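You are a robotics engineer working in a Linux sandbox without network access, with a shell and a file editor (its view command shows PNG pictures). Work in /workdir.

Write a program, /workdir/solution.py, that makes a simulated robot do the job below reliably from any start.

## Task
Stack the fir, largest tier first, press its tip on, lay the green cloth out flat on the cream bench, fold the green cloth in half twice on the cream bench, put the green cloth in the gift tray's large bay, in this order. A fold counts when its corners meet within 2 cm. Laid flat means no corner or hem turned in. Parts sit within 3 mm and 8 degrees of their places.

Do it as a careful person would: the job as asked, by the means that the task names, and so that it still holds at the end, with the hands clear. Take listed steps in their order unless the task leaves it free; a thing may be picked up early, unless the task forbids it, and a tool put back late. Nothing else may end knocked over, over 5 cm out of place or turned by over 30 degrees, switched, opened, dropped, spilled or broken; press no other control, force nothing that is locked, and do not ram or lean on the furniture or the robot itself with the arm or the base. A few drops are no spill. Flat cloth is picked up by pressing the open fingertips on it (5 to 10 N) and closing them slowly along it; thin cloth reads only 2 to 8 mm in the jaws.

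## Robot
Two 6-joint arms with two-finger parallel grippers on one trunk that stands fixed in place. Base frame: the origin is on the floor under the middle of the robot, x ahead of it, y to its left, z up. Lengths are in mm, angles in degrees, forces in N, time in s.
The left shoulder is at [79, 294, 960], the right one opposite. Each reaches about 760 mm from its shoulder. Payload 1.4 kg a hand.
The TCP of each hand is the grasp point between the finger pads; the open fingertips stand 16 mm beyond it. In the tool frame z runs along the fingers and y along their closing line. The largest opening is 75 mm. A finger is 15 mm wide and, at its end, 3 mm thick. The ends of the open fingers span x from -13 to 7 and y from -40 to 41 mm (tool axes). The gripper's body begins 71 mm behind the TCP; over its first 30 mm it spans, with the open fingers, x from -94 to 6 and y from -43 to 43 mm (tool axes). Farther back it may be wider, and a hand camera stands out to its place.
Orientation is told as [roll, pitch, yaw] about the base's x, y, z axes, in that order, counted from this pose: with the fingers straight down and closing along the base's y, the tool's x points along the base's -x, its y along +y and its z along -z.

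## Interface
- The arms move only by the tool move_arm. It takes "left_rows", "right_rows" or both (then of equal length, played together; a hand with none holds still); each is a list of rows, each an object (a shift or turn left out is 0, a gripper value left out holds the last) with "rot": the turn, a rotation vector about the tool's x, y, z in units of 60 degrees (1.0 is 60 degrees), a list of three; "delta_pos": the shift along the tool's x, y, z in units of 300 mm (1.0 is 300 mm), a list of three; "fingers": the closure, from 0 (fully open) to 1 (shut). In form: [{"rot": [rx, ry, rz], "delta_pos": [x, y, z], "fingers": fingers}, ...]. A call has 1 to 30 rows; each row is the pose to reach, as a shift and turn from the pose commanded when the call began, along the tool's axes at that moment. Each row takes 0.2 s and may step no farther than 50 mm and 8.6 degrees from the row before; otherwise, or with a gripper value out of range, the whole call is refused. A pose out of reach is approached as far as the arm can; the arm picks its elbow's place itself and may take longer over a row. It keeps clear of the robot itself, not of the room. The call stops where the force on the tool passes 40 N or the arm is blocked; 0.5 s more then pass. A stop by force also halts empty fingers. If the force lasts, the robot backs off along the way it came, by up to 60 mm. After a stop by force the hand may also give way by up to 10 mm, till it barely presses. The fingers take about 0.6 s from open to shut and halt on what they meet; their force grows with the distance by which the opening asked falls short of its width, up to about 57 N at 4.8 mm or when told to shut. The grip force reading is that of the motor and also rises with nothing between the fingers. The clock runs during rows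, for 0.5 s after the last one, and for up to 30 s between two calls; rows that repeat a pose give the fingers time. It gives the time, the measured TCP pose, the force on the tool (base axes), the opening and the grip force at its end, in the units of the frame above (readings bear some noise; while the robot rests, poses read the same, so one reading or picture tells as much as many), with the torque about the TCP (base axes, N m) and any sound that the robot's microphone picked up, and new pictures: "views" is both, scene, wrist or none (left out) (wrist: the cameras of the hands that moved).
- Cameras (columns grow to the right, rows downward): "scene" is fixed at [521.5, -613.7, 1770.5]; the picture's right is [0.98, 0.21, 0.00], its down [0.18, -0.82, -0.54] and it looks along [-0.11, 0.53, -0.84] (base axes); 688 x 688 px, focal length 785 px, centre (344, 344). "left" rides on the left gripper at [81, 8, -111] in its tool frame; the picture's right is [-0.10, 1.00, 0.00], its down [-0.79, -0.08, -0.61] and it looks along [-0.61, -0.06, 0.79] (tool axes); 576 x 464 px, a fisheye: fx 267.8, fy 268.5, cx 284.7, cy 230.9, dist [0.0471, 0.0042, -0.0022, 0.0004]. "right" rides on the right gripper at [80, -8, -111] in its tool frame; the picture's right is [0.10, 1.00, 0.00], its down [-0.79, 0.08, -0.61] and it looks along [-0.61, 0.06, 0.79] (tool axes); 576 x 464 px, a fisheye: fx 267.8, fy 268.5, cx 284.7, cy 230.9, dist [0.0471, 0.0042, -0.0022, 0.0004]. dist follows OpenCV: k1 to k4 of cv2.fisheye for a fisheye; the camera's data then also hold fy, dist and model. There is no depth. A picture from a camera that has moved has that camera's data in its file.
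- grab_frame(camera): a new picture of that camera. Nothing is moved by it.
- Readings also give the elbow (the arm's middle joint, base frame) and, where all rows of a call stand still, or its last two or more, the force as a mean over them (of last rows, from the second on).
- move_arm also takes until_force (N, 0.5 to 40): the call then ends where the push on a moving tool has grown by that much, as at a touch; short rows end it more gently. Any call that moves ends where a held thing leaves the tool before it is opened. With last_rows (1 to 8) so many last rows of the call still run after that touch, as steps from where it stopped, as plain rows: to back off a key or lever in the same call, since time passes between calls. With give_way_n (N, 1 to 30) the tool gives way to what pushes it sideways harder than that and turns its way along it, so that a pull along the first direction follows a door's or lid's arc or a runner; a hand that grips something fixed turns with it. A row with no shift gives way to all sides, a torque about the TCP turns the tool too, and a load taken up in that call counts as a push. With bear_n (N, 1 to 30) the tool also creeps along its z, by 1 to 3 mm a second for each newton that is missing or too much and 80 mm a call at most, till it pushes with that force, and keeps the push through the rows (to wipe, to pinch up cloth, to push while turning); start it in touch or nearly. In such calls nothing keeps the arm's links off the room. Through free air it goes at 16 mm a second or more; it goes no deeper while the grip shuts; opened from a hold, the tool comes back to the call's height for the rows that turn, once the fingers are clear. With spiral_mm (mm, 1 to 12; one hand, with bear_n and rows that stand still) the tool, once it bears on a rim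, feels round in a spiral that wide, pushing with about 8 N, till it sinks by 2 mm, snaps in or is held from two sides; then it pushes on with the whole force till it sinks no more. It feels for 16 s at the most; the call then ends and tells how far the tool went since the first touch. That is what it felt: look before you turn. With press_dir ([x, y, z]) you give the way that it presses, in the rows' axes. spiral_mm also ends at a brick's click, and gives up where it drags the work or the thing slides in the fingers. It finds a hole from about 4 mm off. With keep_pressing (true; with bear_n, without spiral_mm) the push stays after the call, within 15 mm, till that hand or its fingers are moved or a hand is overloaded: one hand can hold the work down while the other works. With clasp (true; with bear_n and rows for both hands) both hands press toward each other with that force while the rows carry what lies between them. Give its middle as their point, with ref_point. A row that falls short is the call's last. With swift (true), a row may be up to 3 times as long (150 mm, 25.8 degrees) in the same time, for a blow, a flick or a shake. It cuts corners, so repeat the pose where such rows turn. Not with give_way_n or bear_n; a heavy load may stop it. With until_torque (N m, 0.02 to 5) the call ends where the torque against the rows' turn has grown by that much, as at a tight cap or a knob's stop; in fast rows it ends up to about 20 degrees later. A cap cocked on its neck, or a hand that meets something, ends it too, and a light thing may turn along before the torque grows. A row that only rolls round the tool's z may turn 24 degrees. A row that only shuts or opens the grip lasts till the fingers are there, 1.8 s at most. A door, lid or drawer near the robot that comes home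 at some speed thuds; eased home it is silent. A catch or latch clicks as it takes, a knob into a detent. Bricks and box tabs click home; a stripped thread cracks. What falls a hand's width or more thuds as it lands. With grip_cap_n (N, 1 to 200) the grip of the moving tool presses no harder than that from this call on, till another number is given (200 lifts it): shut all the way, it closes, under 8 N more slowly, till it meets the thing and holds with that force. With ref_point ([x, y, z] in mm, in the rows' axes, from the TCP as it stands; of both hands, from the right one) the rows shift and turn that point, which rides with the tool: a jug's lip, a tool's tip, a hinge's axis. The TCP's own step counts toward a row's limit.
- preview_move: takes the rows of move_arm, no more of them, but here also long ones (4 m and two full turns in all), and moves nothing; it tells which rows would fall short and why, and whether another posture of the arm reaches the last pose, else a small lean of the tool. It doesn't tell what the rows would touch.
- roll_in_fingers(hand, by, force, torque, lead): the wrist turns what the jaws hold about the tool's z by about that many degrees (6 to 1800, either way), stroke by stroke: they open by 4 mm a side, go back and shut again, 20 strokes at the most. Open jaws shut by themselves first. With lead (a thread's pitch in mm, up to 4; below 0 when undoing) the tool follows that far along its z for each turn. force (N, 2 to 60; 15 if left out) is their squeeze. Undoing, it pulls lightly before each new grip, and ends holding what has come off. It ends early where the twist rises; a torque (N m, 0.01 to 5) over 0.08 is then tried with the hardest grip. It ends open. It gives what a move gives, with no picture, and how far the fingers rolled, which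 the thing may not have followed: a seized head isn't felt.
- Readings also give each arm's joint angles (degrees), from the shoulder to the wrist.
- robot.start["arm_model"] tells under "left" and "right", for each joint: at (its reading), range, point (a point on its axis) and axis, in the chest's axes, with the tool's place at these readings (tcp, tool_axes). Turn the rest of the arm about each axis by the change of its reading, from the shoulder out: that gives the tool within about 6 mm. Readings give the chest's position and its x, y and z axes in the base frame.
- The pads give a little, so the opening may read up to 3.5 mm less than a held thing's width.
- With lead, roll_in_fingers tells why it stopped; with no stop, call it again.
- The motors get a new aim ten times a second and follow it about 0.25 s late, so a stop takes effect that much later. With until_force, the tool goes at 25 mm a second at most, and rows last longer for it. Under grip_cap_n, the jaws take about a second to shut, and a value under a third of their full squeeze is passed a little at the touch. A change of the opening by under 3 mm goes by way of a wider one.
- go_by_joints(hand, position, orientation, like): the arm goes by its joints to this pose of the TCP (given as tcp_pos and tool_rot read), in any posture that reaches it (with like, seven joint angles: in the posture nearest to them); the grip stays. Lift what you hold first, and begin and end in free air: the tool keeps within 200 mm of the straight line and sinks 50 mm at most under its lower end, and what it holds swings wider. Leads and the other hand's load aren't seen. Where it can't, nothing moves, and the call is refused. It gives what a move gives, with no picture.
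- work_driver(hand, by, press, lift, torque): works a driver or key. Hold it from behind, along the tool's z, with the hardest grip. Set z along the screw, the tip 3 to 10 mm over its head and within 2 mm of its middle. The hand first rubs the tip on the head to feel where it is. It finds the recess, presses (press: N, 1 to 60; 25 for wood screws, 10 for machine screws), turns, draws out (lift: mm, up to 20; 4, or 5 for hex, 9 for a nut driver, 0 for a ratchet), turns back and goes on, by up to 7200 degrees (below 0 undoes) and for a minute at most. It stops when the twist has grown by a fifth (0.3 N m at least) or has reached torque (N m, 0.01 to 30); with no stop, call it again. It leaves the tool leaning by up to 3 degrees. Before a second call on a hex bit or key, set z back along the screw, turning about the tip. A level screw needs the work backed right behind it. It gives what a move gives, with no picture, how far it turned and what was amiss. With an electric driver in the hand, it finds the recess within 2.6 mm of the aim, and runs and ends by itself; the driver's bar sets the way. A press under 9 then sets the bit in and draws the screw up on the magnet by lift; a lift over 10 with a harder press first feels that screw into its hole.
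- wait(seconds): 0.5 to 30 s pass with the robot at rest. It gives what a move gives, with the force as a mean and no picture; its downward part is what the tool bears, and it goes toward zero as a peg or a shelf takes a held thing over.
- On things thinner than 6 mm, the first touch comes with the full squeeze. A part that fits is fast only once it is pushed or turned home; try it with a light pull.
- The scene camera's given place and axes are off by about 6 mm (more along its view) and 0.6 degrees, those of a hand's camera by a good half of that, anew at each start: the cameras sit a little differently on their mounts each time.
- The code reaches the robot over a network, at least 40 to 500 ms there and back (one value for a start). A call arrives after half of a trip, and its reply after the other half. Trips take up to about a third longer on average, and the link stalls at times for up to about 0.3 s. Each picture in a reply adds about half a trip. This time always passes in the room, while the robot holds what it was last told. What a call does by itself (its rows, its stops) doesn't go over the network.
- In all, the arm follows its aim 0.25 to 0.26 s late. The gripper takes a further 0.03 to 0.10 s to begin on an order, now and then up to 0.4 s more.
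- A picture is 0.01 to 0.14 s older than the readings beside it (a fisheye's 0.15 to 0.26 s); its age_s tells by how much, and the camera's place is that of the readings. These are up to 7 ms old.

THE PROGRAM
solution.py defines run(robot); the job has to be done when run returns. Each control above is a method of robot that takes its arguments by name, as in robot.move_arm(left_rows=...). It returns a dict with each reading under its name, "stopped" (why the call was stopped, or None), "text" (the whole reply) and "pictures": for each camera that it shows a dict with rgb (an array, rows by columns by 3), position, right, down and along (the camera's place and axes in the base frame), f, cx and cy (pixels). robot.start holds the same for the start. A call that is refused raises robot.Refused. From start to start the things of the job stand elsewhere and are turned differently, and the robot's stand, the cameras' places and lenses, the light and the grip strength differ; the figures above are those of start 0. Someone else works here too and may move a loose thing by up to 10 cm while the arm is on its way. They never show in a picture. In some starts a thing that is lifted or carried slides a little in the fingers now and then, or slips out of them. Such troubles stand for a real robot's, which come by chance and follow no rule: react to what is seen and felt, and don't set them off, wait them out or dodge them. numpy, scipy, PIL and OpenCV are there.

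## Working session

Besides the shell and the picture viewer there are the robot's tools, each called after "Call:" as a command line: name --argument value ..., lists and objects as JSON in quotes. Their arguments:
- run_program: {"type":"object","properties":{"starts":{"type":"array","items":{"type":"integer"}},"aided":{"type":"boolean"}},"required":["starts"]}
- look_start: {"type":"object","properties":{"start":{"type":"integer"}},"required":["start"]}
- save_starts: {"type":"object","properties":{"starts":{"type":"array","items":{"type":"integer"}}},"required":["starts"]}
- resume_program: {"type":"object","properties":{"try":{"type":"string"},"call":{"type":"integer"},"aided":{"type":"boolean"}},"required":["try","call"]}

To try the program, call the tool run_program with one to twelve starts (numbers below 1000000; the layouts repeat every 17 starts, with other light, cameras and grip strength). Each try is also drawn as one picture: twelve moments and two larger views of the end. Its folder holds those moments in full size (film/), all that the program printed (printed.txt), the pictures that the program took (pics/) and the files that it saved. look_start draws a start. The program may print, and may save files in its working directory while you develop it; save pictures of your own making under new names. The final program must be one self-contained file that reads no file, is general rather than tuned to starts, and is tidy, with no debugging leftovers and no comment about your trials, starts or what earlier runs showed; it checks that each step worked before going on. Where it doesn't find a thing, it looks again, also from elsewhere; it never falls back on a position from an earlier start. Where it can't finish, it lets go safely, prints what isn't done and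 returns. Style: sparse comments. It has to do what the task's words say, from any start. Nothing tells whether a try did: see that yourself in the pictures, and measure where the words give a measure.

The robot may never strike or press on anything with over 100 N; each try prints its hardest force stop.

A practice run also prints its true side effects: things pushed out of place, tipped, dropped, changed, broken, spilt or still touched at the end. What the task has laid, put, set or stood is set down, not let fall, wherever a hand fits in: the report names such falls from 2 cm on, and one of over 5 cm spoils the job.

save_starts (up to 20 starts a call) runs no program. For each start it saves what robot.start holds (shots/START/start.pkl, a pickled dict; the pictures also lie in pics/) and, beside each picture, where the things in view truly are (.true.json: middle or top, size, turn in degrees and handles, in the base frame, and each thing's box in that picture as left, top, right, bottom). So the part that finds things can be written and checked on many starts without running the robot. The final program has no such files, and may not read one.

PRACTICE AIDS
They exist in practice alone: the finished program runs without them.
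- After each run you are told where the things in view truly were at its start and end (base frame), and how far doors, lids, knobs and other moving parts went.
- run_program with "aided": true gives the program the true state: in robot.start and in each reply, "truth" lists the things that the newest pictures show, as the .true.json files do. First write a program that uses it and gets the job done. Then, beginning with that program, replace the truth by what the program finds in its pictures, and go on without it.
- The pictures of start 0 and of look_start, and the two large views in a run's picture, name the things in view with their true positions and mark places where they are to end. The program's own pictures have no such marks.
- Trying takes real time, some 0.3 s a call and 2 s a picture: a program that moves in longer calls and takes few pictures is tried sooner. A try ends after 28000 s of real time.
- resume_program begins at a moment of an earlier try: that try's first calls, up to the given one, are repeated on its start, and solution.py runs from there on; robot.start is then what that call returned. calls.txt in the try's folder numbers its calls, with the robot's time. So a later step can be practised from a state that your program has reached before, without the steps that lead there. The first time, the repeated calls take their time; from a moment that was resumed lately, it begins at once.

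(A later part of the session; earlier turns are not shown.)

```bash
cd /workdir && cat src/g_strokes.py src/f_shape.py src/z_main.py
```

```text
# ------------------------------------------------------ hands on the cloth

HOVER = 40.0
PINCH_GAP = 50.0
FINGER_WEB = np.array([-90.0, 0.0, -60.0])
TILTS = at(grid([-84, -84], [85, 85], 4).reshape(-1, 2), 0.0)


def touch_pose(xy, R, rise=0.0):
    """The pose whose fingertips are on the cloth at a point of the bench, or so far above it."""
    corner = lowest_corner(R) * (abs(R[2, 0]) > 0.05)
    return at(xy, BENCH_Z + 1 + rise) - corner * [0.6, 0.6, 1], R


def tilted_way(hand, poses):
    """The poses, each tilted as far as the arm needs to reach it."""
    turns = Rotation.from_rotvec(TILTS, degrees=True).as_matrix()
    spare = np.array([slack(hand.side, p, turns @ R) for p, R in (hand.as_read(*pose) for pose in poses)])
    wanted = np.minimum(np.arange(len(poses)) + 1, 4.5)
    tilts = np.zeros((len(poses), 3))
    for _ in range(3):
        tilts[1:-1] = gaussian_filter1d(tilts, 0.8, axis=0, mode='nearest')[1:-1]
        tilts = TILTS[(np.minimum(spare, wanted[:, None]) - 0.05 * cdist(tilts, TILTS)).argmax(1)]
    return [(p, turn(tilt) @ R) for (p, R), tilt in zip(poses, tilts)]


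def stages(*frames):
    """Planar frames some 30 mm apart, through the given ones."""
    legs = [np.linspace(a, b, int(norm((b - a) * [1, 1, 3]) / 30) + 2)[1:] for a, b in zip(frames, frames[1:])]
    return np.vstack([frames[0], *legs])


def arc(start, end):
    """Planar frames that turn evenly about the one pole which takes the start to the end."""
    t, swing = np.linspace(0, 1, len(stages(start, end))), end[2] - start[2]
    chords = norm(end[:2] - start[:2]) * t * np.sinc(t * swing / 360) / np.sinc(swing / 360)
    return at(start[:2] + chords[:, None] * heading(bearing(end - start) + (t - 1) * swing / 2), start[2] + t * swing)


def carried(spots, frames):
    """The tracks of some spots that ride with the frames."""
    return np.stack([place(frame, local(frames[0], spots)) for frame in frames], -2)


def strain(mass, tracks):
    """How far cloth that moves on some tracks would be ahead of the fingers or beside them, and so apt to bunch."""
    line = np.linspace(tracks[0], tracks[-1], 7)[:, None, :-1]
    steps = np.diff(mass, axis=1)
    front, aside = dot(mass[:, :-1] - line, unit(steps)), dot(mass[:, :-1] - line, perp(unit(steps)))
    return np.sqrt(np.average((np.maximum(front, -0.1 * front) + 0.6 * np.abs(aside)).min(0) ** 2, weights=norm(steps) + 1e-9))


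def bite(yaw, slope, slant, spin=-90):
    """Jaws above and below a hem. They point along the yaw, downward by a slope and along the hem by a slant."""
    return attitude(yaw, 90 - slope) @ turn([0, 0, spin]) @ turn([0, -slant, 0])


def jaw_pose(tip, R, gap):
    """The pose and gap at which the lower fingertip is at a point."""
    return tip + gap / 2 * np.sign(R[2, 1]) * R[:, 1], R, gap


def finger_choices(cell, hand, track, swings, apart):
    """Ways for a shut hand's tip along a track, leaning to the side that apart names, as (merit, poses)."""
    tilts = TILTS[(norm(TILTS) < 56) & (TILTS % 8 == 0).all(1)]
    turns, found = Rotation.from_rotvec(tilts, degrees=True).as_matrix(), []
    for yaw in range(-150, 181, 30):
        upright = [attitude(yaw + swing, 0) for swing in np.broadcast_to(swings, len(track))]
        spare = np.array([np.minimum(*(slack(hand.side, *hand.roughly(at(xy, BENCH_Z + z), turns @ R)) for z in (0, 40)))
                          for xy, R in zip(track, upright)])
        spare[np.array([(turns @ R @ FINGER_WEB)[:, 2] < 16 for R in upright])] = -90
        for splay in (0, 16, 32) if apart.any() else (0,):
            lean = wish = splay * np.cross(UP, at(apart, 0.0))
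            for _ in range(2):
                best = (np.minimum(spare, 9) - 0.1 * cdist(lean, tilts)).argmax(1)
                lean = gaussian_filter1d(tilts[best], 0.8, axis=0, mode='nearest')
            if spare[np.arange(len(track)), best].min() < 5:
                continue
            poses = [touch_pose(xy, turn(tilt) @ R) for xy, tilt, R in zip(track, lean, upright)]
            room = min(cell.clearance(hand, *pose, 0, alone=True) for pose in poses)
            if room > 10:
                found.append((0.3 * min(room, 25) - 0.1 * norm(lean).max() - 0.1 * norm(lean - wish).max() - 0.005 * abs(yaw), poses))
    return found


def swept(hand, way):
    """The arm's spheres along a way and over its ends, where they are and where the robot's guard takes them to be."""
    poses = way[::2] + way[-1:] + [(p + HOVER * UP, R) for p, R in (way[0], way[-1])]
    return [arm_balls(hand.side, *version, 0) for pose in poses for version in (pose, hand.roughly(*pose))]


def finger_ways(cell, tracks, swings=0.0):
    """Give one or two tracks on the bench to the shut hands. Returns their poses, or None."""
    options = []
    for hands in (cell.hands, cell.hands[::-1]):
        if (any(norm(track - SHOULDER[hand.side][:2]).max() > 650 for hand, track in zip(hands, tracks))
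                or ((tracks[0] - tracks[-1])[:, 1] * np.sign(SHOULDER[hands[0].side][1])).min() < -10):
            continue
        choices = [[(merit, way, swept(hand, way)) for merit, way in finger_choices(cell, hand, track, swings, unit(track - other))]
                   for hand, track, other in zip(hands, tracks, tracks[::-1])]
        for option in itertools.product(*choices):
            merits, ways, balls = zip(*option)
            room = min(map(ball_gap, *balls)) if len(ways) > 1 else 50
            if room > 25:
                options.append((sum(merits) + 0.2 * min(room, 50), dict(zip(hands, ways))))
    for _, ways in sorted(options, key=lambda option: -option[0]):
        if all(slack(hand.side, *hand.as_read(*pose)) > 2 for hand, way in ways.items() for pose in way):
            return ways
    return None


def pinch_choices(cell, hand, frames):
    """Rotations with which a hand can pinch along each of some frames, as (merit, first pose, the arm's spheres)."""
    found = []
    for yaw, lean in itertools.product((90, 270), range(-25, 41, 5)):
        poses = [touch_pose(frame, attitude(frame[2] + yaw, lean), rise) for rise in (0, HOVER) for frame in frames]
        spare = min(slack(hand.side, *pose) for pose in poses)
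        if spare >= 4 and all(hand.reaches(*pose) for pose in poses):
            room = min(cell.clearance(hand, *pose, PINCH_GAP, alone=True) for pose in poses)
            if room > 10:
                found.append((0.5 * min(spare, 15) + 0.2 * min(room, 25) - 0.1 * abs(lean), poses[0],
                              [arm_balls(hand.side, *pose, PINCH_GAP) for pose in poses]))
    return found


def hoisting_ways(pinches, start, goal, hang):
    """Ways that hoist the cloth till it hangs free, lay it down trailing behind the hands, and draw them out.

    The frames lie midway between the pinches and point along the trailing cloth.
    """
    first, last, back = at(start, 0.0), at(goal, 0.0), at(heading(goal[2]), 0.0)
    top = last + (hang + 35) * back + (hang + 40) * UP
    knots = [first, at(first + 0.35 * (top - first), top[2]), top, last + (hang - 30) * back + (hang - 25) * UP,
             last + 8 * UP, last - 30 * back + 24 * UP, last - 30 * back + 50 * UP]
    legs = [[first]] + [np.linspace(a, b, int(norm(b - a) / 30) + 2)[1:] for a, b in zip(knots, knots[1:])]
    ends = np.cumsum([len(leg) for leg in legs])[[0, 2, 4, 6]]
    ways = {}
    for hand, (p, R) in pinches.items():
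        poses = []
        for k, middle in enumerate(np.vstack(legs), 1):
            about = turn(np.interp(k, [3, ends[1]], [0, wrap(goal[2] - start[2])]) * UP)
            tilt = turn(np.interp(k, ends[1:3], [0, 30]) * np.cross(back, UP))
            poses.append((middle + 1.015 * about @ (p - first), tilt @ about @ R))
        ways[hand] = tilted_way(hand, poses)
    return [{hand: way[a:b] for hand, way in ways.items()} for a, b in zip(ends, ends[1:])]


def passable(cell, ways):
    """Whether both hands have room and reach on ways that they go together."""
    return (all(hand.reaches(*pose) and cell.clearance(hand, *pose, 20, alone=True) > 8
                for hand, way in ways.items() for pose in way)
            and all(ball_gap(*(arm_balls(hand.side, *pose, 20) for hand, pose in zip(ways, poses))) > 12
                    for poses in zip(*ways.values())))


def plan_hoist(cell, spots, start, goals, hang):
    """The hands' poses for pinching the left and the right spot, and their ways to one of some goals, or None."""
    for goal in goals:
        choices = [pinch_choices(cell, hand, at(carried(spot, [start, goal]), [start[2], goal[2]]))
                   for hand, spot in zip(cell.hands, spots)]
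        options = []
        for option in itertools.product(*choices):
            merits, poses, balls = zip(*option)
            room = min(map(ball_gap, *balls))
            if room > 14:
                options.append((sum(merits) + 0.3 * min(room, 30), dict(zip(cell.hands, poses))))
        for _, pinches in sorted(options, key=lambda option: -option[0])[:8]:
            legs = hoisting_ways(pinches, start, goal, hang)
            if all(passable(cell, ways) for ways in legs):
                say('plan', start, goal, [Rotation.from_matrix(R @ DOWN).as_euler('xyz', degrees=True) for _, R in pinches.values()])  #dev
                return pinches, legs
    return None


# ------------------------------------------------------- the cloth's shape

CLOTH_SIZE = np.array([374.0, 298.0])
HELD_WIDTH = 0.6


def find_outline(views, bench, z):
    """The largest green patch on the bench as counter-clockwise points 2 mm apart, or None.

    Each place is judged by the first view that shows it.
    """
    low = -BENCH_SIZE / 2 - 10
    cells = at(place(bench, grid(low, -low, 1.0)), z)
    green = np.zeros(cells.shape[:2], np.float32)
    for view in views[::-1]:
        green = np.where(view.sample(view.blind, cells), green, view.sample(view.green, cells))
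    green = cv2.GaussianBlur(green, (0, 0), 1.0)
    if (green > 0.07).sum() < 8000:
        return None
    mask = np.uint8(green > 0.4 * np.median(green[green > 0.07]))
    mask = cv2.morphologyEx(cv2.morphologyEx(mask, cv2.MORPH_OPEN, np.ones((3, 3))), cv2.MORPH_CLOSE, np.ones((9, 9)))
    contour = max(cv2.findContours(mask, cv2.RETR_EXTERNAL, cv2.CHAIN_APPROX_NONE)[0], key=cv2.contourArea)
    points = gaussian_filter1d(contour[:, 0, ::-1] + low, 1.5, axis=0, mode='wrap')
    length = np.cumsum(norm(points - np.roll(points, 1, 0)))
    points = np.column_stack([np.interp(np.arange(length[0], length[-1], 2), length, c) for c in points.T])
    return place(bench, points) if area(points) > 8000 else None


def area(polygon):
    return cv2.contourArea(np.float32(polygon))


def centroid(polygon):
    moments = cv2.moments(np.float32(polygon))
    return np.array([moments['m10'], moments['m01']]) / moments['m00']


def depth_in(polygon, point):
    return cv2.pointPolygonTest(np.float32(polygon), tuple(map(float, point)), True)


def outward_normals(outline):
    return -perp(unit(np.roll(outline, -4, 0) - np.roll(outline, 4, 0)))


def fit_sheet(outline, shown, size, expected=None):
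    """Corners of the sheet of this size whose hems run along most of the outline; the first side is size[0] long."""
    normals, middle = outward_normals(outline) * shown[:, None], centroid(outline)
    angles, offsets = np.arange(0, 360, 2), np.arange(-120, 121, 2.0)
    facing = heading(angles) @ normals.T > np.cos(np.radians(17))
    reach = heading(angles) @ (outline - middle).T
    shift = heading(angles[:90]) @ (np.zeros(2) if expected is None else expected[:2] - middle)
    bands = []
    for width in size:
        votes = np.array([np.exp(-((r[f, None] - width / 2 - offsets) / 9) ** 2).sum(0) for r, f in zip(reach, facing)])
        votes = np.sqrt(votes[:90] + 10) + np.sqrt(votes[90:, ::-1] + 10)
        votes -= np.minimum(np.abs(offsets - shift[:, None]) * (0.01 if expected is None else 0.08), 3.5)
        bands.append((votes.max(1), offsets[votes.argmax(1)]))
    skew = wrap(angles[:90, None] - angles[:90] - 90, 180)
    merit = bands[0][0][:, None] + bands[1][0] - (skew / 5) ** 2
    if expected is not None:
        merit -= 3 * (np.abs(wrap(angles[:90, None] - expected[2], 180)) > 45)
    i, j = np.unravel_index(merit.argmax(), merit.shape)
    sign = np.sign(perp(heading(angles[i])) @ heading(angles[j]))
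    axes = np.array([heading(angles[i]), sign * heading(angles[j])])
    corners = middle + np.linalg.solve(axes, (box(size) + [bands[0][1][i], sign * bands[1][1][j]]).T).T
    return np.array([hem_crossing(outline, normals, *np.roll(corners, 1 - k, 0)[:3]) for k in range(4)])


def hem_crossing(outline, normals, before, corner, after):
    """Where the two hems would meet, judged from their stretches nearest to the corner."""
    rows, values = [], []
    for end, side in ((before, 1), (after, -1)):
        u = unit(end - corner)
        n = side * perp(u)
        s, d = (outline - corner) @ u, (outline - corner) @ n
        usable = (normals @ n > 0.94) & (np.abs(d) < 20) & (s > 0) & (s < norm(end - corner))
        A, line = np.column_stack([np.ones(len(s)), s / 100]), np.zeros(2)
        for spread in (15, 8, 5, 4):
            weights = usable * np.exp(-s / 60) / (1 + ((d - A @ line) / spread) ** 4)
            line = np.linalg.solve(A.T @ (A * weights[:, None]) + np.diag([0.01, 0.3]), A.T @ (weights * d))
        rows.append(n - u * line[1] / 100)
        values.append(line[0])
    return corner + np.linalg.solve(rows, values)


class Sheet:
    """The cloth as it lies: its outline, and the corners that it would have if it lay flat."""

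    def __init__(self, outline, shown, size, expected=None):
        self.outline, self.shown, self.size = outline, shown, size
        self.corners = fit_sheet(outline, shown, size, expected)
        c = self.corners
        self.frame = np.array([*c.mean(0), bearing(c[1] + c[2] - c[0] - c[3])])
        self.measured = norm(c - np.roll(c, -1, 0)).reshape(2, 2).mean(0)

    def flap(self):
        """Depth and outward normal of the largest corner that the outline lacks, taken to be turned in."""
        inner = np.array([p for p in self.outline if depth_in(self.corners, p) > -12] + [self.frame[:2]])
        normals = heading(self.frame[2] + np.arange(0, 360, 3))
        depths = (self.corners @ normals.T).max(0) - (inner @ normals.T).max(0)
        return depths.max(), normals[depths.argmax()]

    def facing(self, yaw):
        """The frame and the size, turned by quarter turns to point nearest to a yaw, and the corners in that order."""
        turns = int(round(wrap(yaw - self.frame[2]) / 90))
        frame = np.array([*self.frame[:2], yaw + wrap(self.frame[2] - yaw, 90)])
        return frame, np.roll(self.size, turns), np.roll(self.corners, -turns, 0)

    def spots(self, margin, step):
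        """Points on the cloth, at least so far from its outline."""
        points = grid(self.outline.min(0), self.outline.max(0), step).reshape(-1, 2)
        return points[[depth_in(self.outline[::3], point) > margin for point in points]]

    def shows_in(self, view):
        """Whether a hand's view has the outline where it was, rather than somewhere near."""
        points, normals = self.outline[self.shown][::6], outward_normals(self.outline)[self.shown][::6]
        shifts = grid([-120, -120], [121, 121], 8).reshape(-1, 2)
        green = cv2.morphologyEx(np.uint8(view.green > 0.05), cv2.MORPH_CLOSE, np.ones((15, 15)))
        kind = np.float32(np.where(view.blind | view.gripper, 0, np.where(green, 1, -1)))
        inside, outside = (view.sample(kind, at(points + k * normals + shifts[:, None], BENCH_Z + 2)) for k in (-10, 10))
        fits = (inside - outside > 1.5).sum(1)
        say('   shows', fits.max(), round(fits[norm(shifts) < 20].max() / max(fits.max(), 1), 2))  #dev
        return fits[norm(shifts) < 20].max() >= 0.9 * fits.max() - 3


def withdraw(cell):
    """Set down whatever the hands hold and take them clear of the bench."""
    for hand in cell.hands:
        try:
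            p, R = hand.pose
            if hand.gap < 1 and hand.width > HELD_WIDTH:
                cell.glide(hand, at(p, BENCH_Z + 6), R, step=10, until_force=15)
                cell.grip(hand, min(hand.width + 20, 75))
            hand.load = 0.0
            cell.make_way(hand)
        except cell.robot.Refused as refusal:
            print(f'The {hand.side} hand could not withdraw: {refusal}')


def run(robot):
    cell = Cell(robot)
    cloth = Cloth(cell)
    steps = [('find the bench', cell.learn_room), ('stack the fir and press its tip on', Fir(cell).build),
             ('lay the cloth flat', cloth.flatten), ('fold it once', cloth.fold_hanging),
             ('fold it again', cloth.fold_over), ('put it in the large bay', cloth.pack)]
    try:
        while steps:
            step(' pgfcbr'[len(steps)])  #dev
            steps[0][1]()
            steps.pop(0)
    except (Failed, robot.Refused) as reason:
        print(f'Stopped, since {reason}. Not done: {", ".join(name for name, _ in steps)}.')
    withdraw(cell)
```

```bash
cd /workdir && cat src/c_arm.py src/a_geometry.py
```

```text
# -------------------------------------------------------------------- arms

SHOULDER = {'left': np.array([60.0, 300.0, 960.0]), 'right': np.array([60.0, -300.0, 960.0])}
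UPPER_ARM, FOREARM, ELBOW_KINK, WRIST_LINK = 264.0, 252.2, 13.76, 74.0
JOINT_RANGE = np.array([[-140, 140], [-60, 112], [27, 165], [-85, 85], [8, 172], [-114, 114]], float)
TCP = np.array([0.0, 0.0, -16.0])
WRIST = np.array([-44.0, 0.0, -182.4])
STIFFNESS = np.array([400.0, 400.0, 400.0, 20.0, 15.0, 10.0]) * 1000  # N mm a radian
FRICTION = 0.4
PLATFORM = (np.array([-20.0, 0.0, 0.0]), np.array([360.0, 860.0]), 793.0, 853.0)


def solve_arm(side, p, R):
    """Joint angles for poses; out of reach shows as an elbow below its range."""
    x, y, z = np.moveaxis(R, -1, 0)
    w = p + R @ WRIST - SHOULDER[side]
    out = at(unit(w[..., :2]), 0.0)
    pitch = np.degrees(np.arctan2(dot(z, out), z[..., 2])) % 360
    link = heading(pitch)
    span = np.stack([w[..., 2], norm(w[..., :2]) - 20], -1) - WRIST_LINK * link
    c = (dot(span, span) - UPPER_ARM ** 2 - FOREARM ** 2) / (2 * UPPER_ARM * FOREARM)
    bend = np.degrees(np.arccos(np.clip(c, -1, 1)))
    lift = bearing(span) - bearing([UPPER_ARM, 0] + FOREARM * heading(bend))
    axis = link[..., 1:] * UP - link[..., :1] * out
    return np.stack([bearing(w), lift, bend + ELBOW_KINK - 100 * np.maximum(c - 1, 0), pitch - lift - bend - ELBOW_KINK,
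                     np.degrees(np.arccos(dot(z[..., :2], perp(out)))),
                     np.degrees(np.arctan2(dot(y, axis), -dot(x, axis)))], -1)


def pose_arm(side, q):
    """A point on each joint's axis, the axes, and the hand's pose."""
    plane = turn([0, 0, q[0]])
    shoulder = SHOULDER[side] + 20 * plane[:, 0]
    elbow = shoulder + plane @ turn([0, q[1], 0]) @ UP * UPPER_ARM
    wrist = elbow + plane @ turn([0, q[1] + q[2] - ELBOW_KINK, 0]) @ UP * FOREARM
    link = plane @ turn([0, q[1] + q[2] + q[3] - 180, 0])
    centre = wrist - WRIST_LINK * link[:, 2]
    R = link @ turn([90 - q[4], 0, 0]) @ turn([0, 0, -q[5]]) @ DOWN
    points = np.array([SHOULDER[side], shoulder, elbow, wrist, centre, centre])
    axes = np.array([UP, plane[:, 1], plane[:, 1], plane[:, 1], link[:, 0], R[:, 2]])
    return points, axes, (centre - R @ WRIST, R)


def slack(side, p, R):
    """How far the joints are from their ends. The elbow counts half, as it turns fast near full stretch."""
    q = solve_arm(side, p, R)
    return (np.minimum(q - JOINT_RANGE[:, 0], JOINT_RANGE[:, 1] - q) * [1, 1, 0.5, 1, 1, 1]).min(-1)


def lowest_corner(R):
    """From a hand's point to the corner on which its leaning fingertips touch down."""
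    return R[:, 0] * (-13 if R[2, 0] > 0 else 6)


def hand_balls(p, R, gap):
    """The gripper and its camera as spheres (x, y, z, radius)."""
    finger = np.array([[3, 2, -2, 2], [-3, 2, -2, 2], [3, 3, -15, 3], [-13, 3, -16, 3], [3, 5, -30, 5],
                       [-25, 4, -33, 4], [0, 9, -52, 9], [-40, 4, -46, 4], [-60, 4, -55, 4],
                       [-76, 4, -60, 4], [-90, 4, -64, 4], [-3, 14, -80, 14], [-30, 14, -80, 14]], float)
    finger[:, 1] += gap / 2
    body = [[x, y, -102, 20] for x in (-12, -44, -76) for y in (-25, 25)]
    body += [[-44, 0, -135, 38], [-44, 0, -182, 36], [25, 0, -140, 10], [55, 0, -135, 12], [93, 0, -142, 24]]
    balls = np.vstack([finger, finger * [1, -1, 1, 1], body])
    return np.column_stack([p + balls[:, :3] @ R.T, balls[:, 3]])


def link_balls(side, p, R):
    """The arm as spheres: first its mount and upper arm (eight), then forearm and wrist."""
    (mount, shoulder, elbow, wrist, centre, _), axes, _ = pose_arm(side, solve_arm(side, p, R))
    kink = np.cross(unit(wrist - elbow), axes[2]) * 45
    points = [mount - 70 * UP, *np.linspace(shoulder, elbow, 7), *np.linspace(elbow + kink, wrist, 7),
              centre + 55 * axes[4]]
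    return np.column_stack([points, np.full(len(points), 44.0)])


def arm_balls(side, p, R, gap):
    return np.vstack([hand_balls(p, R, gap), link_balls(side, p, R)])


def lowest(balls):
    return (balls[:, 2] - balls[:, 3]).min()


def ball_gap(a, b):
    return (cdist(a[:, :3], b[:, :3]) - a[:, None, 3] - b[:, 3]).min()


def block_gap(balls, block):
    frame, size, low, high = block
    d = np.column_stack([np.abs(local(frame, balls)) - size / 2,
                         np.abs(balls[:, 2] - (low + high) / 2) - (high - low) / 2])
    return (norm(np.maximum(d, 0)) + np.minimum(d.max(1), 0) - balls[:, 3]).min()


def tray_gap(balls, tray):
    spots = local(tray, balls)
    outside = np.abs(spots) - TRAY_SIZE / 2
    hollows = [(size / 2 - np.abs(spots - centre)).min(1) for centre, size in ((BAY_CENTRE, BAY_SIZE), SMALL_BAY)]
    level = np.max([norm(np.maximum(outside, 0)) + np.minimum(outside.max(1), 0), *hollows], 0)
    d = np.column_stack([level, balls[:, 2] - TRAY_RIM_Z])
    return (norm(np.maximum(d, 0)) + np.minimum(d.max(1), 0) - balls[:, 3]).min()


def pillar_gap(balls, centre, radius, top):
    d = np.column_stack([norm(balls[:, :2] - centre) - radius, balls[:, 2] - top])
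    return (norm(np.maximum(d, 0)) + np.minimum(d.max(1), 0) - balls[:, 3]).min()


def screened(eye, points, balls):
    """Which points the spheres hide from the eye."""
    d, rays = balls[:, :3] - eye, unit(points - eye)
    depth = rays @ d.T
    return ((depth > 0) & ((d * d).sum(1) - depth ** 2 < (balls[:, 3] + 12) ** 2)).any(-1)


class Hand:
    """One arm: its readings, its last aim, and what the pictures told of its true pose."""

    # Spread of six joint zeros, two tilts and three shifts of the mount.
    FIXED = np.square([1.5, 1.5, 1.5, 2.5, 2.5, 4.5, 1.0, 1.3, 10, 10, 6])
    POSTURAL = np.square([0.3, 0.4, 0.4, 0.7, 0.7, 0.5, 0, 0, 1.5, 1.5, 1.5])
    PLAY = np.square([0.04, 0.04, 0.04, 0.15, 0.15, 0.15, 0, 0, 0.2, 0.2, 0.2])
    POSTURE_SCALE = np.array([25, 25, 30, 35, 25, 60])

    def __init__(self, side, reply):
        self.side = side
        self.read(reply)
        self.aim = self.reading
        self.gap = self.width
        self.fixes, self.fix_weights, self.bias = [], None, np.zeros(6)
        self.tip_pixels = [], []
        self.adrift = True
        self.load = 0.0

    def read(self, reply):
        R = Rotation.from_euler('xyz', reply[self.side + '_tool_rot'], degrees=True).as_matrix() @ DOWN
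        self.reading = np.array(reply[self.side + '_tcp_pos']) - R @ TCP, R
        self.width = reply[self.side + '_grip_width']
        self.torque = np.array(reply[self.side + '_ft_torque'])
        self.force = np.array(reply.get(self.side + '_mean force', reply[self.side + '_wrist_force']))

    def posture(self, p, R):
        """The joint angles, and how each source of error moves the hand."""
        q = solve_arm(self.side, p, R)
        points, axes, _ = pose_arm(self.side, q)
        points, axes = np.vstack([points, points[0], points[0]]), np.vstack([axes, np.eye(3)[:2]])
        return q, np.vstack([np.hstack([np.radians(np.cross(axes, p - points)), axes]), np.eye(6)[:3]]).T

    def kernel(self, a, b):
        near = np.exp(-0.5 * norm((a[0] - b[0]) / self.POSTURE_SCALE) ** 2)
        return (a[1] * (self.FIXED + near * self.POSTURAL)) @ b[1].T

    def error(self, p, R):
        """Mean and covariance of the twist from a read pose to the true one (a Gaussian process)."""
        here = self.posture(p, R)
        cov = self.kernel(here, here) + (here[1] * self.PLAY) @ here[1].T
        if not self.fixes:
            return np.zeros(6), cov
        cross = np.hstack([self.kernel(here, fix) for fix in self.fixes])
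        gain = cross @ self.fix_weights
        return gain @ np.concatenate([fix[2] for fix in self.fixes]), cov - gain @ cross.T

    def learn(self, twist, cov, afresh):
        q, J = self.posture(*self.reading)
        if afresh:
            self.fixes = [fix for fix in self.fixes if norm((fix[0] - q) / self.POSTURE_SCALE) > 1.5]
        self.fixes = self.fixes[-59:] + [(q, J, twist, cov + (J * self.PLAY) @ J.T)]
        K = np.block([[self.kernel(a, b) + (a[3] if a is b else 0) for b in self.fixes] for a in self.fixes])
        self.fix_weights = np.linalg.inv(K)
        self.bias = self.error(*self.reading)[0]

    def truly(self, p, R):
        twist = self.error(p, R)[0]
        return p + twist[:3], turn(twist[3:]) @ R

    def as_read(self, p, R):
        read = p, R
        for _ in range(3):
            twist = self.error(*read)[0]
            read = p - twist[:3], turn(-twist[3:]) @ R
        return read

    def roughly(self, p, R):
        """As read, by the latest error alone."""
        return p - self.bias[:3], turn(-self.bias[3:]) @ R

    def pushing(self, p, R, force, sliding=0.0):
        """The pose to aim at so that the soft joints press down with a force at this one, sliding in a direction."""
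        J = self.posture(*self.as_read(p, R))[1][:, :6]
        twist = J @ np.degrees(np.degrees(force * (FRICTION * sliding - UP) @ J[:3]) / STIFFNESS)
        return p + twist[:3], turn(twist[3:]) @ R

    def reaches(self, p, R):
        return slack(self.side, *self.as_read(p, R)) > 0

    @property
    def pose(self):
        return self.truly(*self.reading)

    @property
    def balls(self):
        return arm_balls(self.side, *self.pose, self.width)

    def eye(self, picture):
        """The hand's picture, its camera placed as the fingertips in it show."""
        view, (p, R) = View(picture), self.reading
        weight, pull = 1e-3 * np.eye(3), np.zeros(3)
        for tip, pixels in zip(np.array([[5.2, -39.8, 0], [5.2, 39.8, 0]]) @ R.T + p, self.tip_pixels):
            pixel = find_fingertip(view, view.project(tip)) if self.width > 74 else None
            if pixel is not None:
                pixels.append(pixel)
            if pixels:
                ray = view.rays(np.median(pixels, 0))
                across = np.eye(3) - np.outer(ray, ray)
                weight, pull = weight + across, pull + across @ (tip - view.t)
        view.t = view.t + np.linalg.solve(weight, pull)
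        half = self.width / 2
        shape = np.array([[10, half + 7, 3], [14, half + 24, -62], [14, 52, -90], [5, 45, -130], [0, 35, -190]])
        mask = np.zeros(view.blind.shape, np.uint8)
        cv2.fillPoly(mask, [np.int32(view.project(np.vstack([shape, shape[::-1] * [1, -1, 1]]) @ R.T + p))], 1)
        view.gripper = mask > 0
        return view


def find_fingertip(view, pixel):
    """The apex of the dark finger near a pixel, if it stands against a plain bright ground."""
    u, v = np.int32(pixel) - 16
    patch = cv2.resize(view.rgb[v:v + 32, u:u + 32].max(2), None, fx=4, fy=4)
    ground = np.percentile(patch[:16], 5)
    _, labels = cv2.connectedComponents(np.uint8(patch < (ground + patch.min()) / 2))
    if ground < 70 or not labels[-1].any():
        return None
    rows, columns = np.nonzero(labels == np.bincount(labels[-1][labels[-1] > 0]).argmax())
    if np.ptp(columns[rows <= rows.min() + 16]) > 44:
        return None
    return np.array([columns[rows <= rows.min() + 4].mean(), rows.min()]) / 4 - 0.375 + [u, v]


"""Stack the fir, then flatten and fold the cloth and pack it into the gift tray.

Lengths are in mm and angles in degrees. A hand's pose is the point between
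its fingertips and its rotation matrix.
"""
import copy
import itertools

import cv2
import numpy as np
from scipy.ndimage import gaussian_filter1d, map_coordinates, maximum_filter1d
from scipy.optimize import least_squares, linear_sum_assignment
from scipy.spatial.distance import cdist
from scipy.spatial.transform import Rotation

BENCH_Z = 740.0
BENCH_SIZE = np.array([580.0, 900.0])
TRAY_SIZE = np.array([336.0, 236.0])
TRAY_RIM_Z = BENCH_Z + 30
TRAY_FLOOR_Z = BENCH_Z + 5
BAY_CENTRE = np.array([50.0, 0.0])
BAY_SIZE = 224.0
SMALL_BAY = np.array([-115.0, 0.0]), np.array([94.0, BAY_SIZE])

UP = np.array([0.0, 0.0, 1.0])
DOWN = np.diag([-1.0, 1.0, -1.0])


class Failed(Exception):
    """A step that could not be done."""


# ---------------------------------------------------------------- geometry

def norm(v):
    return np.linalg.norm(v, axis=-1)


def unit(v):
    v = np.asarray(v, float)
    return v / np.maximum(norm(v), 1e-9)[..., None]


def dot(a, b):
    return (a * b).sum(-1)


def perp(v):
    return np.stack([-v[..., 1], v[..., 0]], -1)


def bearing(v):
    v = np.asarray(v)
    return np.degrees(np.arctan2(v[..., 1], v[..., 0]))


def heading(angle):
    return np.stack([np.cos(np.radians(angle)), np.sin(np.radians(angle))], -1)


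def angle_between(a, b):
    return np.degrees(np.arccos(np.clip(a @ b, -1, 1)))


def wrap(angle, period=360):
    return (angle + period / 2) % period - period / 2


def at(xy, z):
    xy = np.asarray(xy, float)[..., :2]
    return np.concatenate([xy, np.broadcast_to(z, xy.shape[:-1])[..., None]], -1)


def turn(vector):
    return cv2.Rodrigues(np.radians(np.asarray(vector, float)))[0]


def turn_of(R):
    return Rotation.from_matrix(R).as_rotvec(degrees=True)


def attitude(yaw, lean):
    """Jaws level; with a positive lean the fingers point along the yaw."""
    return turn([0, 0, yaw]) @ turn([0, -lean, 0]) @ DOWN


def place(frame, points):
    """Points given in a planar frame (x, y, yaw), in the room."""
    points, u = np.asarray(points, float), heading(frame[2])
    return np.asarray(frame[:2]) + points[..., :1] * u + points[..., 1:2] * perp(u)


def local(frame, points):
    d, u = np.asarray(points, float)[..., :2] - frame[:2], heading(frame[2])
    return np.stack([d @ u, d @ perp(u)], -1)


def ahead(frame, distance):
    return np.array([*place(frame, [distance, 0]), frame[2]])


def box(size):
    return np.array([[-1, -1], [1, -1], [1, 1], [-1, 1]]) * np.asarray(size) / 2


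def along(a, b, step, margin=0.0):
    a, b = np.asarray(a, float), np.asarray(b, float)
    length = norm(b - a)
    return a + np.linspace(margin, length - margin, max(2, int(length / step)))[:, None] * unit(b - a)


def sides(polygon, step, margin):
    """Points on a counter-clockwise polygon, with their inward normals."""
    points, inward = [], []
    for a, b in zip(polygon, np.roll(polygon, -1, 0)):
        points.append(along(a, b, step, margin))
        inward.append(np.tile(perp(unit(b - a)), (len(points[-1]), 1)))
    return np.vstack(points), np.vstack(inward)
```

```bash
cd /workdir && cat src/d_cell.py; cat dev/an22.py dev/an16.py dev/rep.py
```

```text
# ------------------------------------------------------- moving and looking

class Cell:
    """The robot and what it knows of the bench."""

    def __init__(self, robot):
        self.robot = robot
        self.left, self.right = Hand('left', robot.start), Hand('right', robot.start)
        self.hands = self.left, self.right
        self.camera = View(robot.start['pictures']['scene'])
        self.bench = self.tray = self.post = None
        self.parts = {}
        self.heard = ''

    def other(self, hand):
        return self.right if hand is self.left else self.left

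    def drive(self, tracks, **options):
        """Play rows of (position, rotation, gap), given as read. Tells whether they ran to the end."""
        views = options.pop('views', None)
        # A picture is older than its readings, so the arms rest before it.
        count = max(len(track) for track in tracks.values()) + 2 * bool(views)
        for first in range(0, count, 30):
            rows = {}
            for hand, track in tracks.items():
                p0, R0 = hand.aim
                track = (track + track[-1:] * count)[first:min(first + 30, count)]
                rows[hand.side + '_rows'] = [
                    {'delta_pos': (R0.T @ (p + R @ TCP - p0 - R0 @ TCP) / 300).tolist(),
                     'rot': (turn_of(R0.T @ R) / 60).tolist(),
                     'fingers': float(np.clip(1 - gap / 75, 0, 1))} for p, R, gap in track]
                hand.aim, hand.gap = track[-1][:2], track[-1][2]
            if views and first + 30 >= count:
                options['views'] = views
            self.reply = self.robot.move_arm(**rows, **options)
            self.heard += self.reply.get('heard', '')
            cut = bool(self.reply['stopped']) or 'out of reach' in self.reply['text']
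            for hand in self.hands:
                hand.read(self.reply)
                if hand in tracks and cut:
                    hand.aim, hand.adrift = hand.reading, True
            for hand in tracks: trace(self, hand, count, options)  #dev
            if cut:
                return False
        return True

    def follow(self, ways, step=30.0, swing=7.0, rest=0, **options):
        """Move hands together through true poses (position, rotation[, gap]) on straight lines."""
        knots = {}
        for hand, way in ways.items():
            knots[hand] = [(*hand.aim, hand.gap)]
            for p, R, *gap in way:
                knots[hand].append((*hand.as_read(p, R), gap[0] if gap else knots[hand][-1][2]))
        tracks = {hand: [] for hand in ways}
        for legs in zip(*(zip(k, k[1:]) for k in knots.values())):
            rows = max(max(norm(b[0] - a[0]) / step, norm(turn_of(a[1].T @ b[1])) / swing) for a, b in legs)
            for track, (a, b) in zip(tracks.values(), legs):
                for t in np.linspace(0, 1, max(1, int(np.ceil(rows - 0.1))) + 1)[1:]:
                    track.append((a[0] + t * (b[0] - a[0]), a[1] @ turn(t * turn_of(a[1].T @ b[1])),
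                                  a[2] + t * (b[2] - a[2])))
        return self.drive({hand: track + track[-1:] * rest for hand, track in tracks.items()}, **options)

    def glide(self, hand, *pose, **options):
        return self.follow({hand: [pose]}, **options)

    def grip(self, hand, gap, **options):
        return self.drive({hand: [(*hand.aim, gap)] * 2}, **options)

    def clearance(self, hand, p, R, gap, without=None, alone=False):
        """The room that an arm has at a pose, the bench's top aside."""
        links, balls = link_balls(hand.side, p, R), hand_balls(p, R, gap)
        if hand.load:
            balls = np.vstack([balls, [[*at(p[:2] + hand.load * heading(a), p[2]), 2] for a in range(0, 360, 45)]])
        # The robot guards its own body by the pose that it reads.
        read = np.column_stack([p - hand.bias[:3] + (balls[:, :3] - p) @ turn(hand.bias[3:]), balls[:, 3]])
        gaps = [block_gap(balls, PLATFORM) - 5, block_gap(read, PLATFORM) - 12, ball_gap(balls, links[:8])]
        balls = np.vstack([balls, links[4:]])
        if not alone:
            gaps.append(ball_gap(balls, arm_balls(self.other(hand).side, *self.other(hand).reading, 75)))
        if self.bench is not None:
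            gaps.append(BENCH_SIZE[0] / 2 - (local(self.bench, balls)[:, 0] + balls[:, 3]).max())
            gaps.append(tray_gap(balls, self.tray))
        pillars = [(centre, part.radius, BENCH_Z + part.height) for part, centre in self.parts.items()]
        if self.post is not None:
            pillars += [(self.post, *size) for size in FIR_ENVELOPE]
        return min(gaps + [pillar_gap(balls, *pillar) for pillar in pillars if pillar[0] is not without])

    def route(self, hand, p, R, gap):
        """Read poses on a way by the joints, arching as high and wide as it must."""
        start, goal = solve_arm(hand.side, *hand.aim), solve_arm(hand.side, *hand.as_read(p, R))
        t, rng = np.linspace(0, 1, 61)[:, None], np.random.default_rng(0)
        ramp = np.clip(np.minimum(t, 1 - t) * 4, 0, 1)
        rise = np.array([0, -1, 0, 1, 0, 0])
        detours = [(arch * rise, arch * rise) for arch in (0, 6, 12, 20, 30, 42)]
        detours += list(rng.uniform(5, 35, (70, 2, 1)) * rise + rng.normal(0, [12, 5, 18, 8, 15, 20], (70, 2, 6)))
        best = None
        for rank, (first, last) in enumerate(detours):
            s = np.clip((t - 0.17) / 0.66, 0, 1) if rank else t
            qs = start + s * (goal - start) + ramp * (first + s * (last - first))
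            qs[1:-1] = np.clip(qs[1:-1], *(JOINT_RANGE + [-2, 2]).T)
            poses = [pose_arm(hand.side, q)[2] for q in qs]
            room = np.array([min(self.clearance(hand, *pose, max(gap, hand.width)),
                                 lowest(hand_balls(*pose, 75)) - BENCH_Z - 15) for pose in poses[::2]])
            ends = np.minimum(np.where(t[::2, 0] < 0.5, room[0], room[-1]) - 3, 25)
            lack = min((room - ends - ramp[::2, 0] * (25 - ends)).min(), 0)
            if best is None or lack > best[0] + 1:
                best = lack, poses
            if best[0] >= -1 - 0.05 * rank:
                break
        if best[0] < -2: say('   route lack', round(best[0], 1))  #dev
        return best[1]

    def travel(self, hand, p, R, gap=None, step=42.0, again=True, **options):
        """Go through free air to a true pose."""
        gap = hand.gap if gap is None else gap
        if hand.adrift:
            self.restate_aim(hand)
        poses = [hand.aim] + self.route(hand, p, R, gap)[1:]
        joints = np.abs(np.diff([solve_arm(hand.side, *pose) for pose in poses], axis=0)).max(1)
        cost = np.cumsum([0] + [max(norm(b[0] - a[0]) / step, norm(turn_of(a[1].T @ b[1])) / 8, q / 10, 1e-6)
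                                for a, b, q in zip(poses, poses[1:], joints)])
        track = []
        for mark in np.interp(np.linspace(0, cost[-1], int(cost[-1]) + 2)[1:], cost, np.arange(len(cost))):
            i = min(int(mark), len(poses) - 2)
            (pa, Ra), (pb, Rb), t = poses[i], poses[i + 1], mark - i
            track.append((pa + t * (pb - pa), Ra @ turn(t * turn_of(Ra.T @ Rb)), gap))
        return (self.drive({hand: track + track[-1:]}, **options)
                or again and not hand.load and self.travel(hand, p, R, gap, step / 2, False, **options))

    def restate_aim(self, hand):
        """Rows count from the last commanded pose, which is known only roughly after a move was cut short."""
        q = np.clip(solve_arm(hand.side, *hand.aim), *JOINT_RANGE.T)
        p, R = pose_arm(hand.side, q)[2]
        try:
            self.reply = self.robot.go_by_joints(
                hand=hand.side, position=(p + R @ TCP).tolist(),
                orientation=Rotation.from_matrix(R @ DOWN).as_euler('xyz', degrees=True).tolist())
        except self.robot.Refused:
            say('   RESTATE refused')  #dev
            return
        hand.read(self.reply)
        hand.adrift = bool(self.reply['stopped'])
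        hand.aim = hand.reading if hand.adrift else (p, R)
        say('   RESTATE'); trace(self, hand, 0, {})  #dev

    def hide_robot(self, view, hands):
        """Mark what the platform and these arms cover in a view."""
        view = view.posed(view.t, view.R)
        shape = view.blind.shape
        rays = view.rays(grid([1.5, 1.5], shape, 4)[..., ::-1])
        hidden = screened(view.t, view.t + rays, np.vstack([hand.balls for hand in hands]))
        frame, size, low, high = PLATFORM
        ends = [(at(frame[:2] + k * (size / 2 + 6), z) - view.t) / (rays + 1e-9) for k, z in ((-1, low), (1, high))]
        hidden |= np.maximum(np.minimum(*ends).max(-1), 0) < np.maximum(*ends).min(-1)
        view.blind = view.blind | (cv2.resize(np.uint8(hidden), shape[::-1], interpolation=cv2.INTER_NEAREST) > 0)
        return view

    def picture(self, camera):
        """The picture that came with the last move, else a new one."""
        picture = self.reply['pictures'].pop(camera, None)
        return picture or self.robot.grab_frame(camera=camera)['pictures'][camera]

    def glance(self, hand):
        """The hand's view, placed by the edges of bench and tray; view.hand is the hand's true pose."""
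        view, (p, R) = hand.eye(self.picture(hand.side)), hand.reading
        twist, cov = hand.error(p, R)
        view.blind = self.hide_robot(view.moved(twist, p), [self.other(hand)]).blind
        points, inward = room_edges(view, self.bench, self.tray)(self.bench, self.tray)
        blind = view.blind | view.gripper | (cv2.dilate(np.uint8(view.green > 0.15), np.ones((7, 7))) > 0)

        def draw(x):
            trial = view.moved(twist + x, p)
            return trial.project(points), trial.normals(points, inward)

        for doubt in (0, 1):
            cov = cov + doubt * np.diag(np.square([10, 10, 10, 1.5, 1.5, 1.5]))
            x, info, matched = fit_edges(view.grey, blind, draw, cov, 25, noise=1.5)
            shown = (~pick(blind, draw(x)[0])).sum()
            found = matched.sum() >= max(15 + 25 * doubt, (0.55 + 0.2 * doubt) * shown)
            if found:
                break
        say('   glance' + '?' * doubt, hand.side, matched.sum(), '/', shown, 'twist', twist, 'x', x, 'sd', np.sqrt(np.diag(cov))[:3], np.sqrt(np.diag(np.linalg.inv(np.linalg.inv(cov) + info)))[:3])  #dev
        if not found:
            x = np.zeros(6)
        else:
            own = np.linalg.inv(info + 1e-4 * np.eye(6))
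            hand.learn(twist + x + own @ np.linalg.solve(cov, x), own, afresh=doubt)
        view = view.moved(twist + x, p)
        view.hand = p + (twist + x)[:3], turn((twist + x)[3:]) @ R
        return view

    def stand_aside(self, hand, points):
        """Take an arm out of the scene camera's view of some points."""
        def hidden(balls):
            return screened(self.camera.t, points, balls).mean()

        outward, here = np.sign(SHOULDER[hand.side][1]), hand.pose[0]
        options = []
        for swing in (-25, 0, 25, 50, 75):
            for radius, z, lean in ((215, 985.0, 8), (300, 985.0, 8), (330, 1150.0, 40)):
                p = at(SHOULDER[hand.side][:2] + radius * heading(outward * swing), z)
                R = attitude(outward * swing, lean)
                options.append((hidden(arm_balls(hand.side, p, R, 75)) + 1e-6 * norm(p - here) - 1e-5 * min(swing, 0), p, R))
        least, p, R = min(options, key=lambda option: option[0])
        if hidden(hand.balls) > least:
            self.travel(hand, p, R)

    def make_way(self, hand):
        """Draw an arm back over its own side."""
        outward = np.sign(SHOULDER[hand.side][1])
        p = hand.pose[0]
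        if outward * p[1] < 270 or p[2] < 950:
            self.travel(hand, at(SHOULDER[hand.side][:2] + 215 * heading(outward * 25), 985.0), attitude(outward * 25, 8))

    def overlook(self, points):
        """The scene camera's view, with the arms clear of some points."""
        for hand in self.hands:
            self.stand_aside(hand, points)
        self.reply = {'pictures': {}}
        view = View(self.picture('scene')).posed(self.camera.t, self.camera.R)
        return self.hide_robot(view, self.hands)

    def peer(self, spot):
        """The nearer hand's view straight down at a spot."""
        hand = self.left if spot[1] > 0 else self.right
        self.warm_up(hand)
        self.make_way(self.other(hand))
        radial = bearing(spot[:2] - SHOULDER[hand.side][:2])
        for short, twist in itertools.product((0, 60, -60, 130, 200, 300, 400), (0, 50, -50, 95, -95)):
            R = attitude(radial + twist, bearing([360, short * heading(twist)[0]]) - 16)
            p = at(spot[:2] - short * heading(radial), BENCH_Z + 360) - R @ [100, 0, -127]
            if slack(hand.side, *hand.roughly(p, R)) > 5 and self.clearance(hand, p, R, 75) > 20:
                self.travel(hand, p, R, 75, views='wrist')
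                break
        view = self.glance(hand)
        view.blind = view.blind | view.gripper
        return view

    def bench_points(self):
        return at(place(self.bench, grid(-BENCH_SIZE / 2 + 20, BENCH_SIZE / 2, 45).reshape(-1, 2)), BENCH_Z)

    def on_bench(self, points, margin=0.0):
        return (np.abs(local(self.bench, points)) < BENCH_SIZE / 2 - margin).all(-1)

    def learn_room(self):
        """Find bench and tray, then let both hands find themselves over them."""
        for far in (800, 500, 650):
            room = find_room(self.overlook(at(grid([200, -500], [far, 500], 50).reshape(-1, 2), BENCH_Z)))
            if room:
                break
        else:
            raise Failed('the bench and the tray were not found')
        self.camera, self.bench, self.tray = room
        say('room', self.bench, self.tray)  #dev

    def note_tray(self, view):
        """Follow the tray, and the fir in it, if the scene camera shows that it has been moved."""
        tray = find_tray(view, self.bench)
        say('   tray', None if tray is None else tray - self.tray)  #dev
        if tray is not None and norm((tray - self.tray) * [1, 1, 3]) > 4:
            self.post = None if self.post is None else place(tray, local(self.tray, self.post))
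            self.tray = tray

    def warm_up(self, hand):
        """First fixes of a hand's true pose, from high above."""
        outward = np.sign(SHOULDER[hand.side][1])
        for x, y, z, yaw in ((410, 200, 980, 0), (380, 140, 900, -35), (410, 260, 940, 25), (370, 120, 980, -20)):
            if len(hand.fixes) >= 2:
                return
            self.make_way(self.other(hand))
            self.travel(hand, np.array([x, outward * y, z + 30.0 * (outward < 0)]), attitude(outward * yaw, 14), 75, views='wrist')
            self.glance(hand)
        if not hand.fixes:
            raise Failed(f'the {hand.side} camera does not see the bench')

    def press(self, poses, force):
        """Lower hands onto what lies at their poses and bear on it. Returns the poses that do so."""
        self.follow({hand: [(p + 7 * UP, R)] for hand, (p, R) in poses.items()}, step=14, rest=2)
        free = {hand: 0.6 * hand.force[2] for hand in poses}
        aims = {hand: (p + (p - hand.pose[0]) * [0.6, 0.6, 0], R) for hand, (p, R) in poses.items()}
        for _ in range(6):
            self.follow({hand: [hand.pushing(*aims[hand], force)] for hand in poses}, step=5, rest=2)
            lack = {hand: 0.4 * (aims[hand][0][2] - hand.pose[0][2]) + 0.35 * (force + free[hand] - hand.force[2])
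                    for hand in poses}
            if all(abs(depth) < 0.5 + 0.06 * force for depth in lack.values()):
                break
            aims = {hand: (p - lack[hand] * UP, R) for hand, (p, R) in aims.items()}
        return aims


# corner offsets from A (u toward crease 2, v toward crease 1): before clamp, after clamp, at end; motion of A in the clamp
from lib import *
def cl(log,k): return next(np.array(o['own_corners']) for j in range(k,0,-1) for o in log[j][2].get('truth') or [] if o['name']=='green cloth' and log[j][2]['pictures'])
for run in sys.argv[1:]:
  for d in sorted(glob.glob(f'/workdir/runs/{int(run):03d}_*')):
    S=[s for s in pickle.load(open(d+'/stash.pkl','rb')) if s['step']=='p']; I=[k for k,s in enumerate(S) if s['tag']=='in']
    if not I: continue
    log=pickle.load(open(d+'/log.pkl','rb')); i=I[0]
    def rel(P,st):
        c=st['polys'][0]; u=max((unit(c[k]-c[k-1]) for k in range(4)),key=lambda u:-u[1]); v=perp(u)
        return (P[:,:2]-P[0,:2])@np.array([u,v]).T
    c0=[s for s in S[:i] if s['tag']=='close'][-1]; c1=[s for s in S if s['tag']=='close'][-1]
    P0,P1,P2=cl(log,S[i-1]['call']),cl(log,S[i]['call']),cl(log,c1['call']); a,b,c=rel(P0,c0),rel(P1,c0),rel(P2,c1)
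    f=lambda r:' '.join('%3.0f,%3.0f'%tuple(q) for q in r[1:])
    print(d.split('start')[1].rjust(3),f(a),'| clamp',f(b-a),'A%3.0f'%(P0[0,1]-P1[0,1]),'w',log[S[i]['call']-1][2]['right_grip_width'],'| haul',f(c-b),'x%d'%len(I))
# crease grip: tip height, width, and corner offsets (packet frame: u toward crease 2, v toward crease 1) before/after
from lib import *
import re
def rel(T,frame):
    P=T[:,:2]; c=frame[:2]; u=heading(frame[2]); v=perp(u); m=P[:2].mean(0)
    u=u*np.sign((c-m)@u); v=v*np.sign((c-m)@v)
    return ' '.join('%3.0f,%3.0f'%((q-P[1])@u,(q-P[1])@v) for q in P[[0,2,3]])+' <%2.0f>'%cdist(P,P).max()
for run in sys.argv[1:]:
  for d in sorted(glob.glob(f'/workdir/runs/{int(run):03d}_*')):
    L=open(d+'/say.txt').read().split('\n'); stp=''; out=''; last=None; g=None
    for i,l in enumerate(L):
        if l.startswith('STEP'):
            stp=l[5:]
            if stp=='p': out=rel(*last)+' |'
        if l.startswith('SHEET'): fr=np.array(l[7:l.index(']')].split(),float)
        if l.startswith('TRUE'): last=np.array(eval(l[5:l.index(']]')+2])),fr
        if l.startswith('NOTE') and '=' in l and stp=='p': out+=' '+l[5:]
        if l.startswith('PINCH') and stp=='p':
            j=max(k for k in range(i) if 'shows' in L[k]); tr=[x for x in L[j:i] if x.startswith(' ') and ' r t ' in x]
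            z=[float(re.findall(r'\[([^\]]*)\]',x)[0].split()[2]) for x in tr]; F=[float(re.findall(r'\[([^\]]*)\]',x)[2].split()[2]) for x in tr]
            if g is None: out+=rel(*last)+' |'
            g=1; out+=' dz%4.1f F%2.0f w%s%s'%(z[-2]-z[-3],F[-2],l[7:-1],'STOP'*any('stopped' in x for x in tr))
    if g: print(run,d.split('start')[1],out,'|',rel(*last))
# per look: lies_open, skew, corner mismatches; pinch widths in between
from lib import *
import re
for d in sorted(glob.glob(f'/workdir/runs/{int(sys.argv[1]):03d}_*'),key=lambda d:int(d.split('start')[1].split('_')[0])):
    out=[]
    for l in open(d+'/say.txt'):
        if l.startswith('PINCH'): out.append('w'+l[7:-2].replace(', ','/'))
        if l.startswith('STEP') and l[5] not in 'rc': out.append('|'+l[5:-1])
        if l.startswith('NOTE') and l[5:8] not in ('pee','bay'): out.append(l[5:-1])
        if l.startswith(('rake','rescue')): out.append(l.split()[0].upper())
        if l.startswith('shift'): out.append('S')
        if 'left the tool' in l: out.append('SLIP')
        elif 'stopped in row' in l: out.append('STOP'+l.split()[1])
        if l.startswith('   shows') and float(l.split()[-1])<.5: out.append('sh'+l.split()[-1])
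        if l.startswith('TRUE'):
            P=np.array(eval(l[5:l.index(']]')+2]))[:,:2]; o=float(l.split()[-2])
            if o>.95: s=f'[{o} z{float(l.split()[-1])-740:.0f}]'
            elif .42<o<.58 and norm(P[0]-P[3])<70: s=f'[{norm(P[0]-P[3]):.0f},{norm(P[1]-P[2]):.0f}]'
            elif .42<o<.58 and norm(P[0]-P[1])<70: s=f'[{norm(P[0]-P[1]):.0f},{norm(P[3]-P[2]):.0f}]'
            elif o<=.42: s=f'<{cdist(P,P).max():.0f}>'
            else: s=f'[{o}]'
            if not out or out[-1]!=s: out.append(s)
    print(d.split('start')[1],' '.join(out)[:int((sys.argv[2:] or [330])[0])])
```

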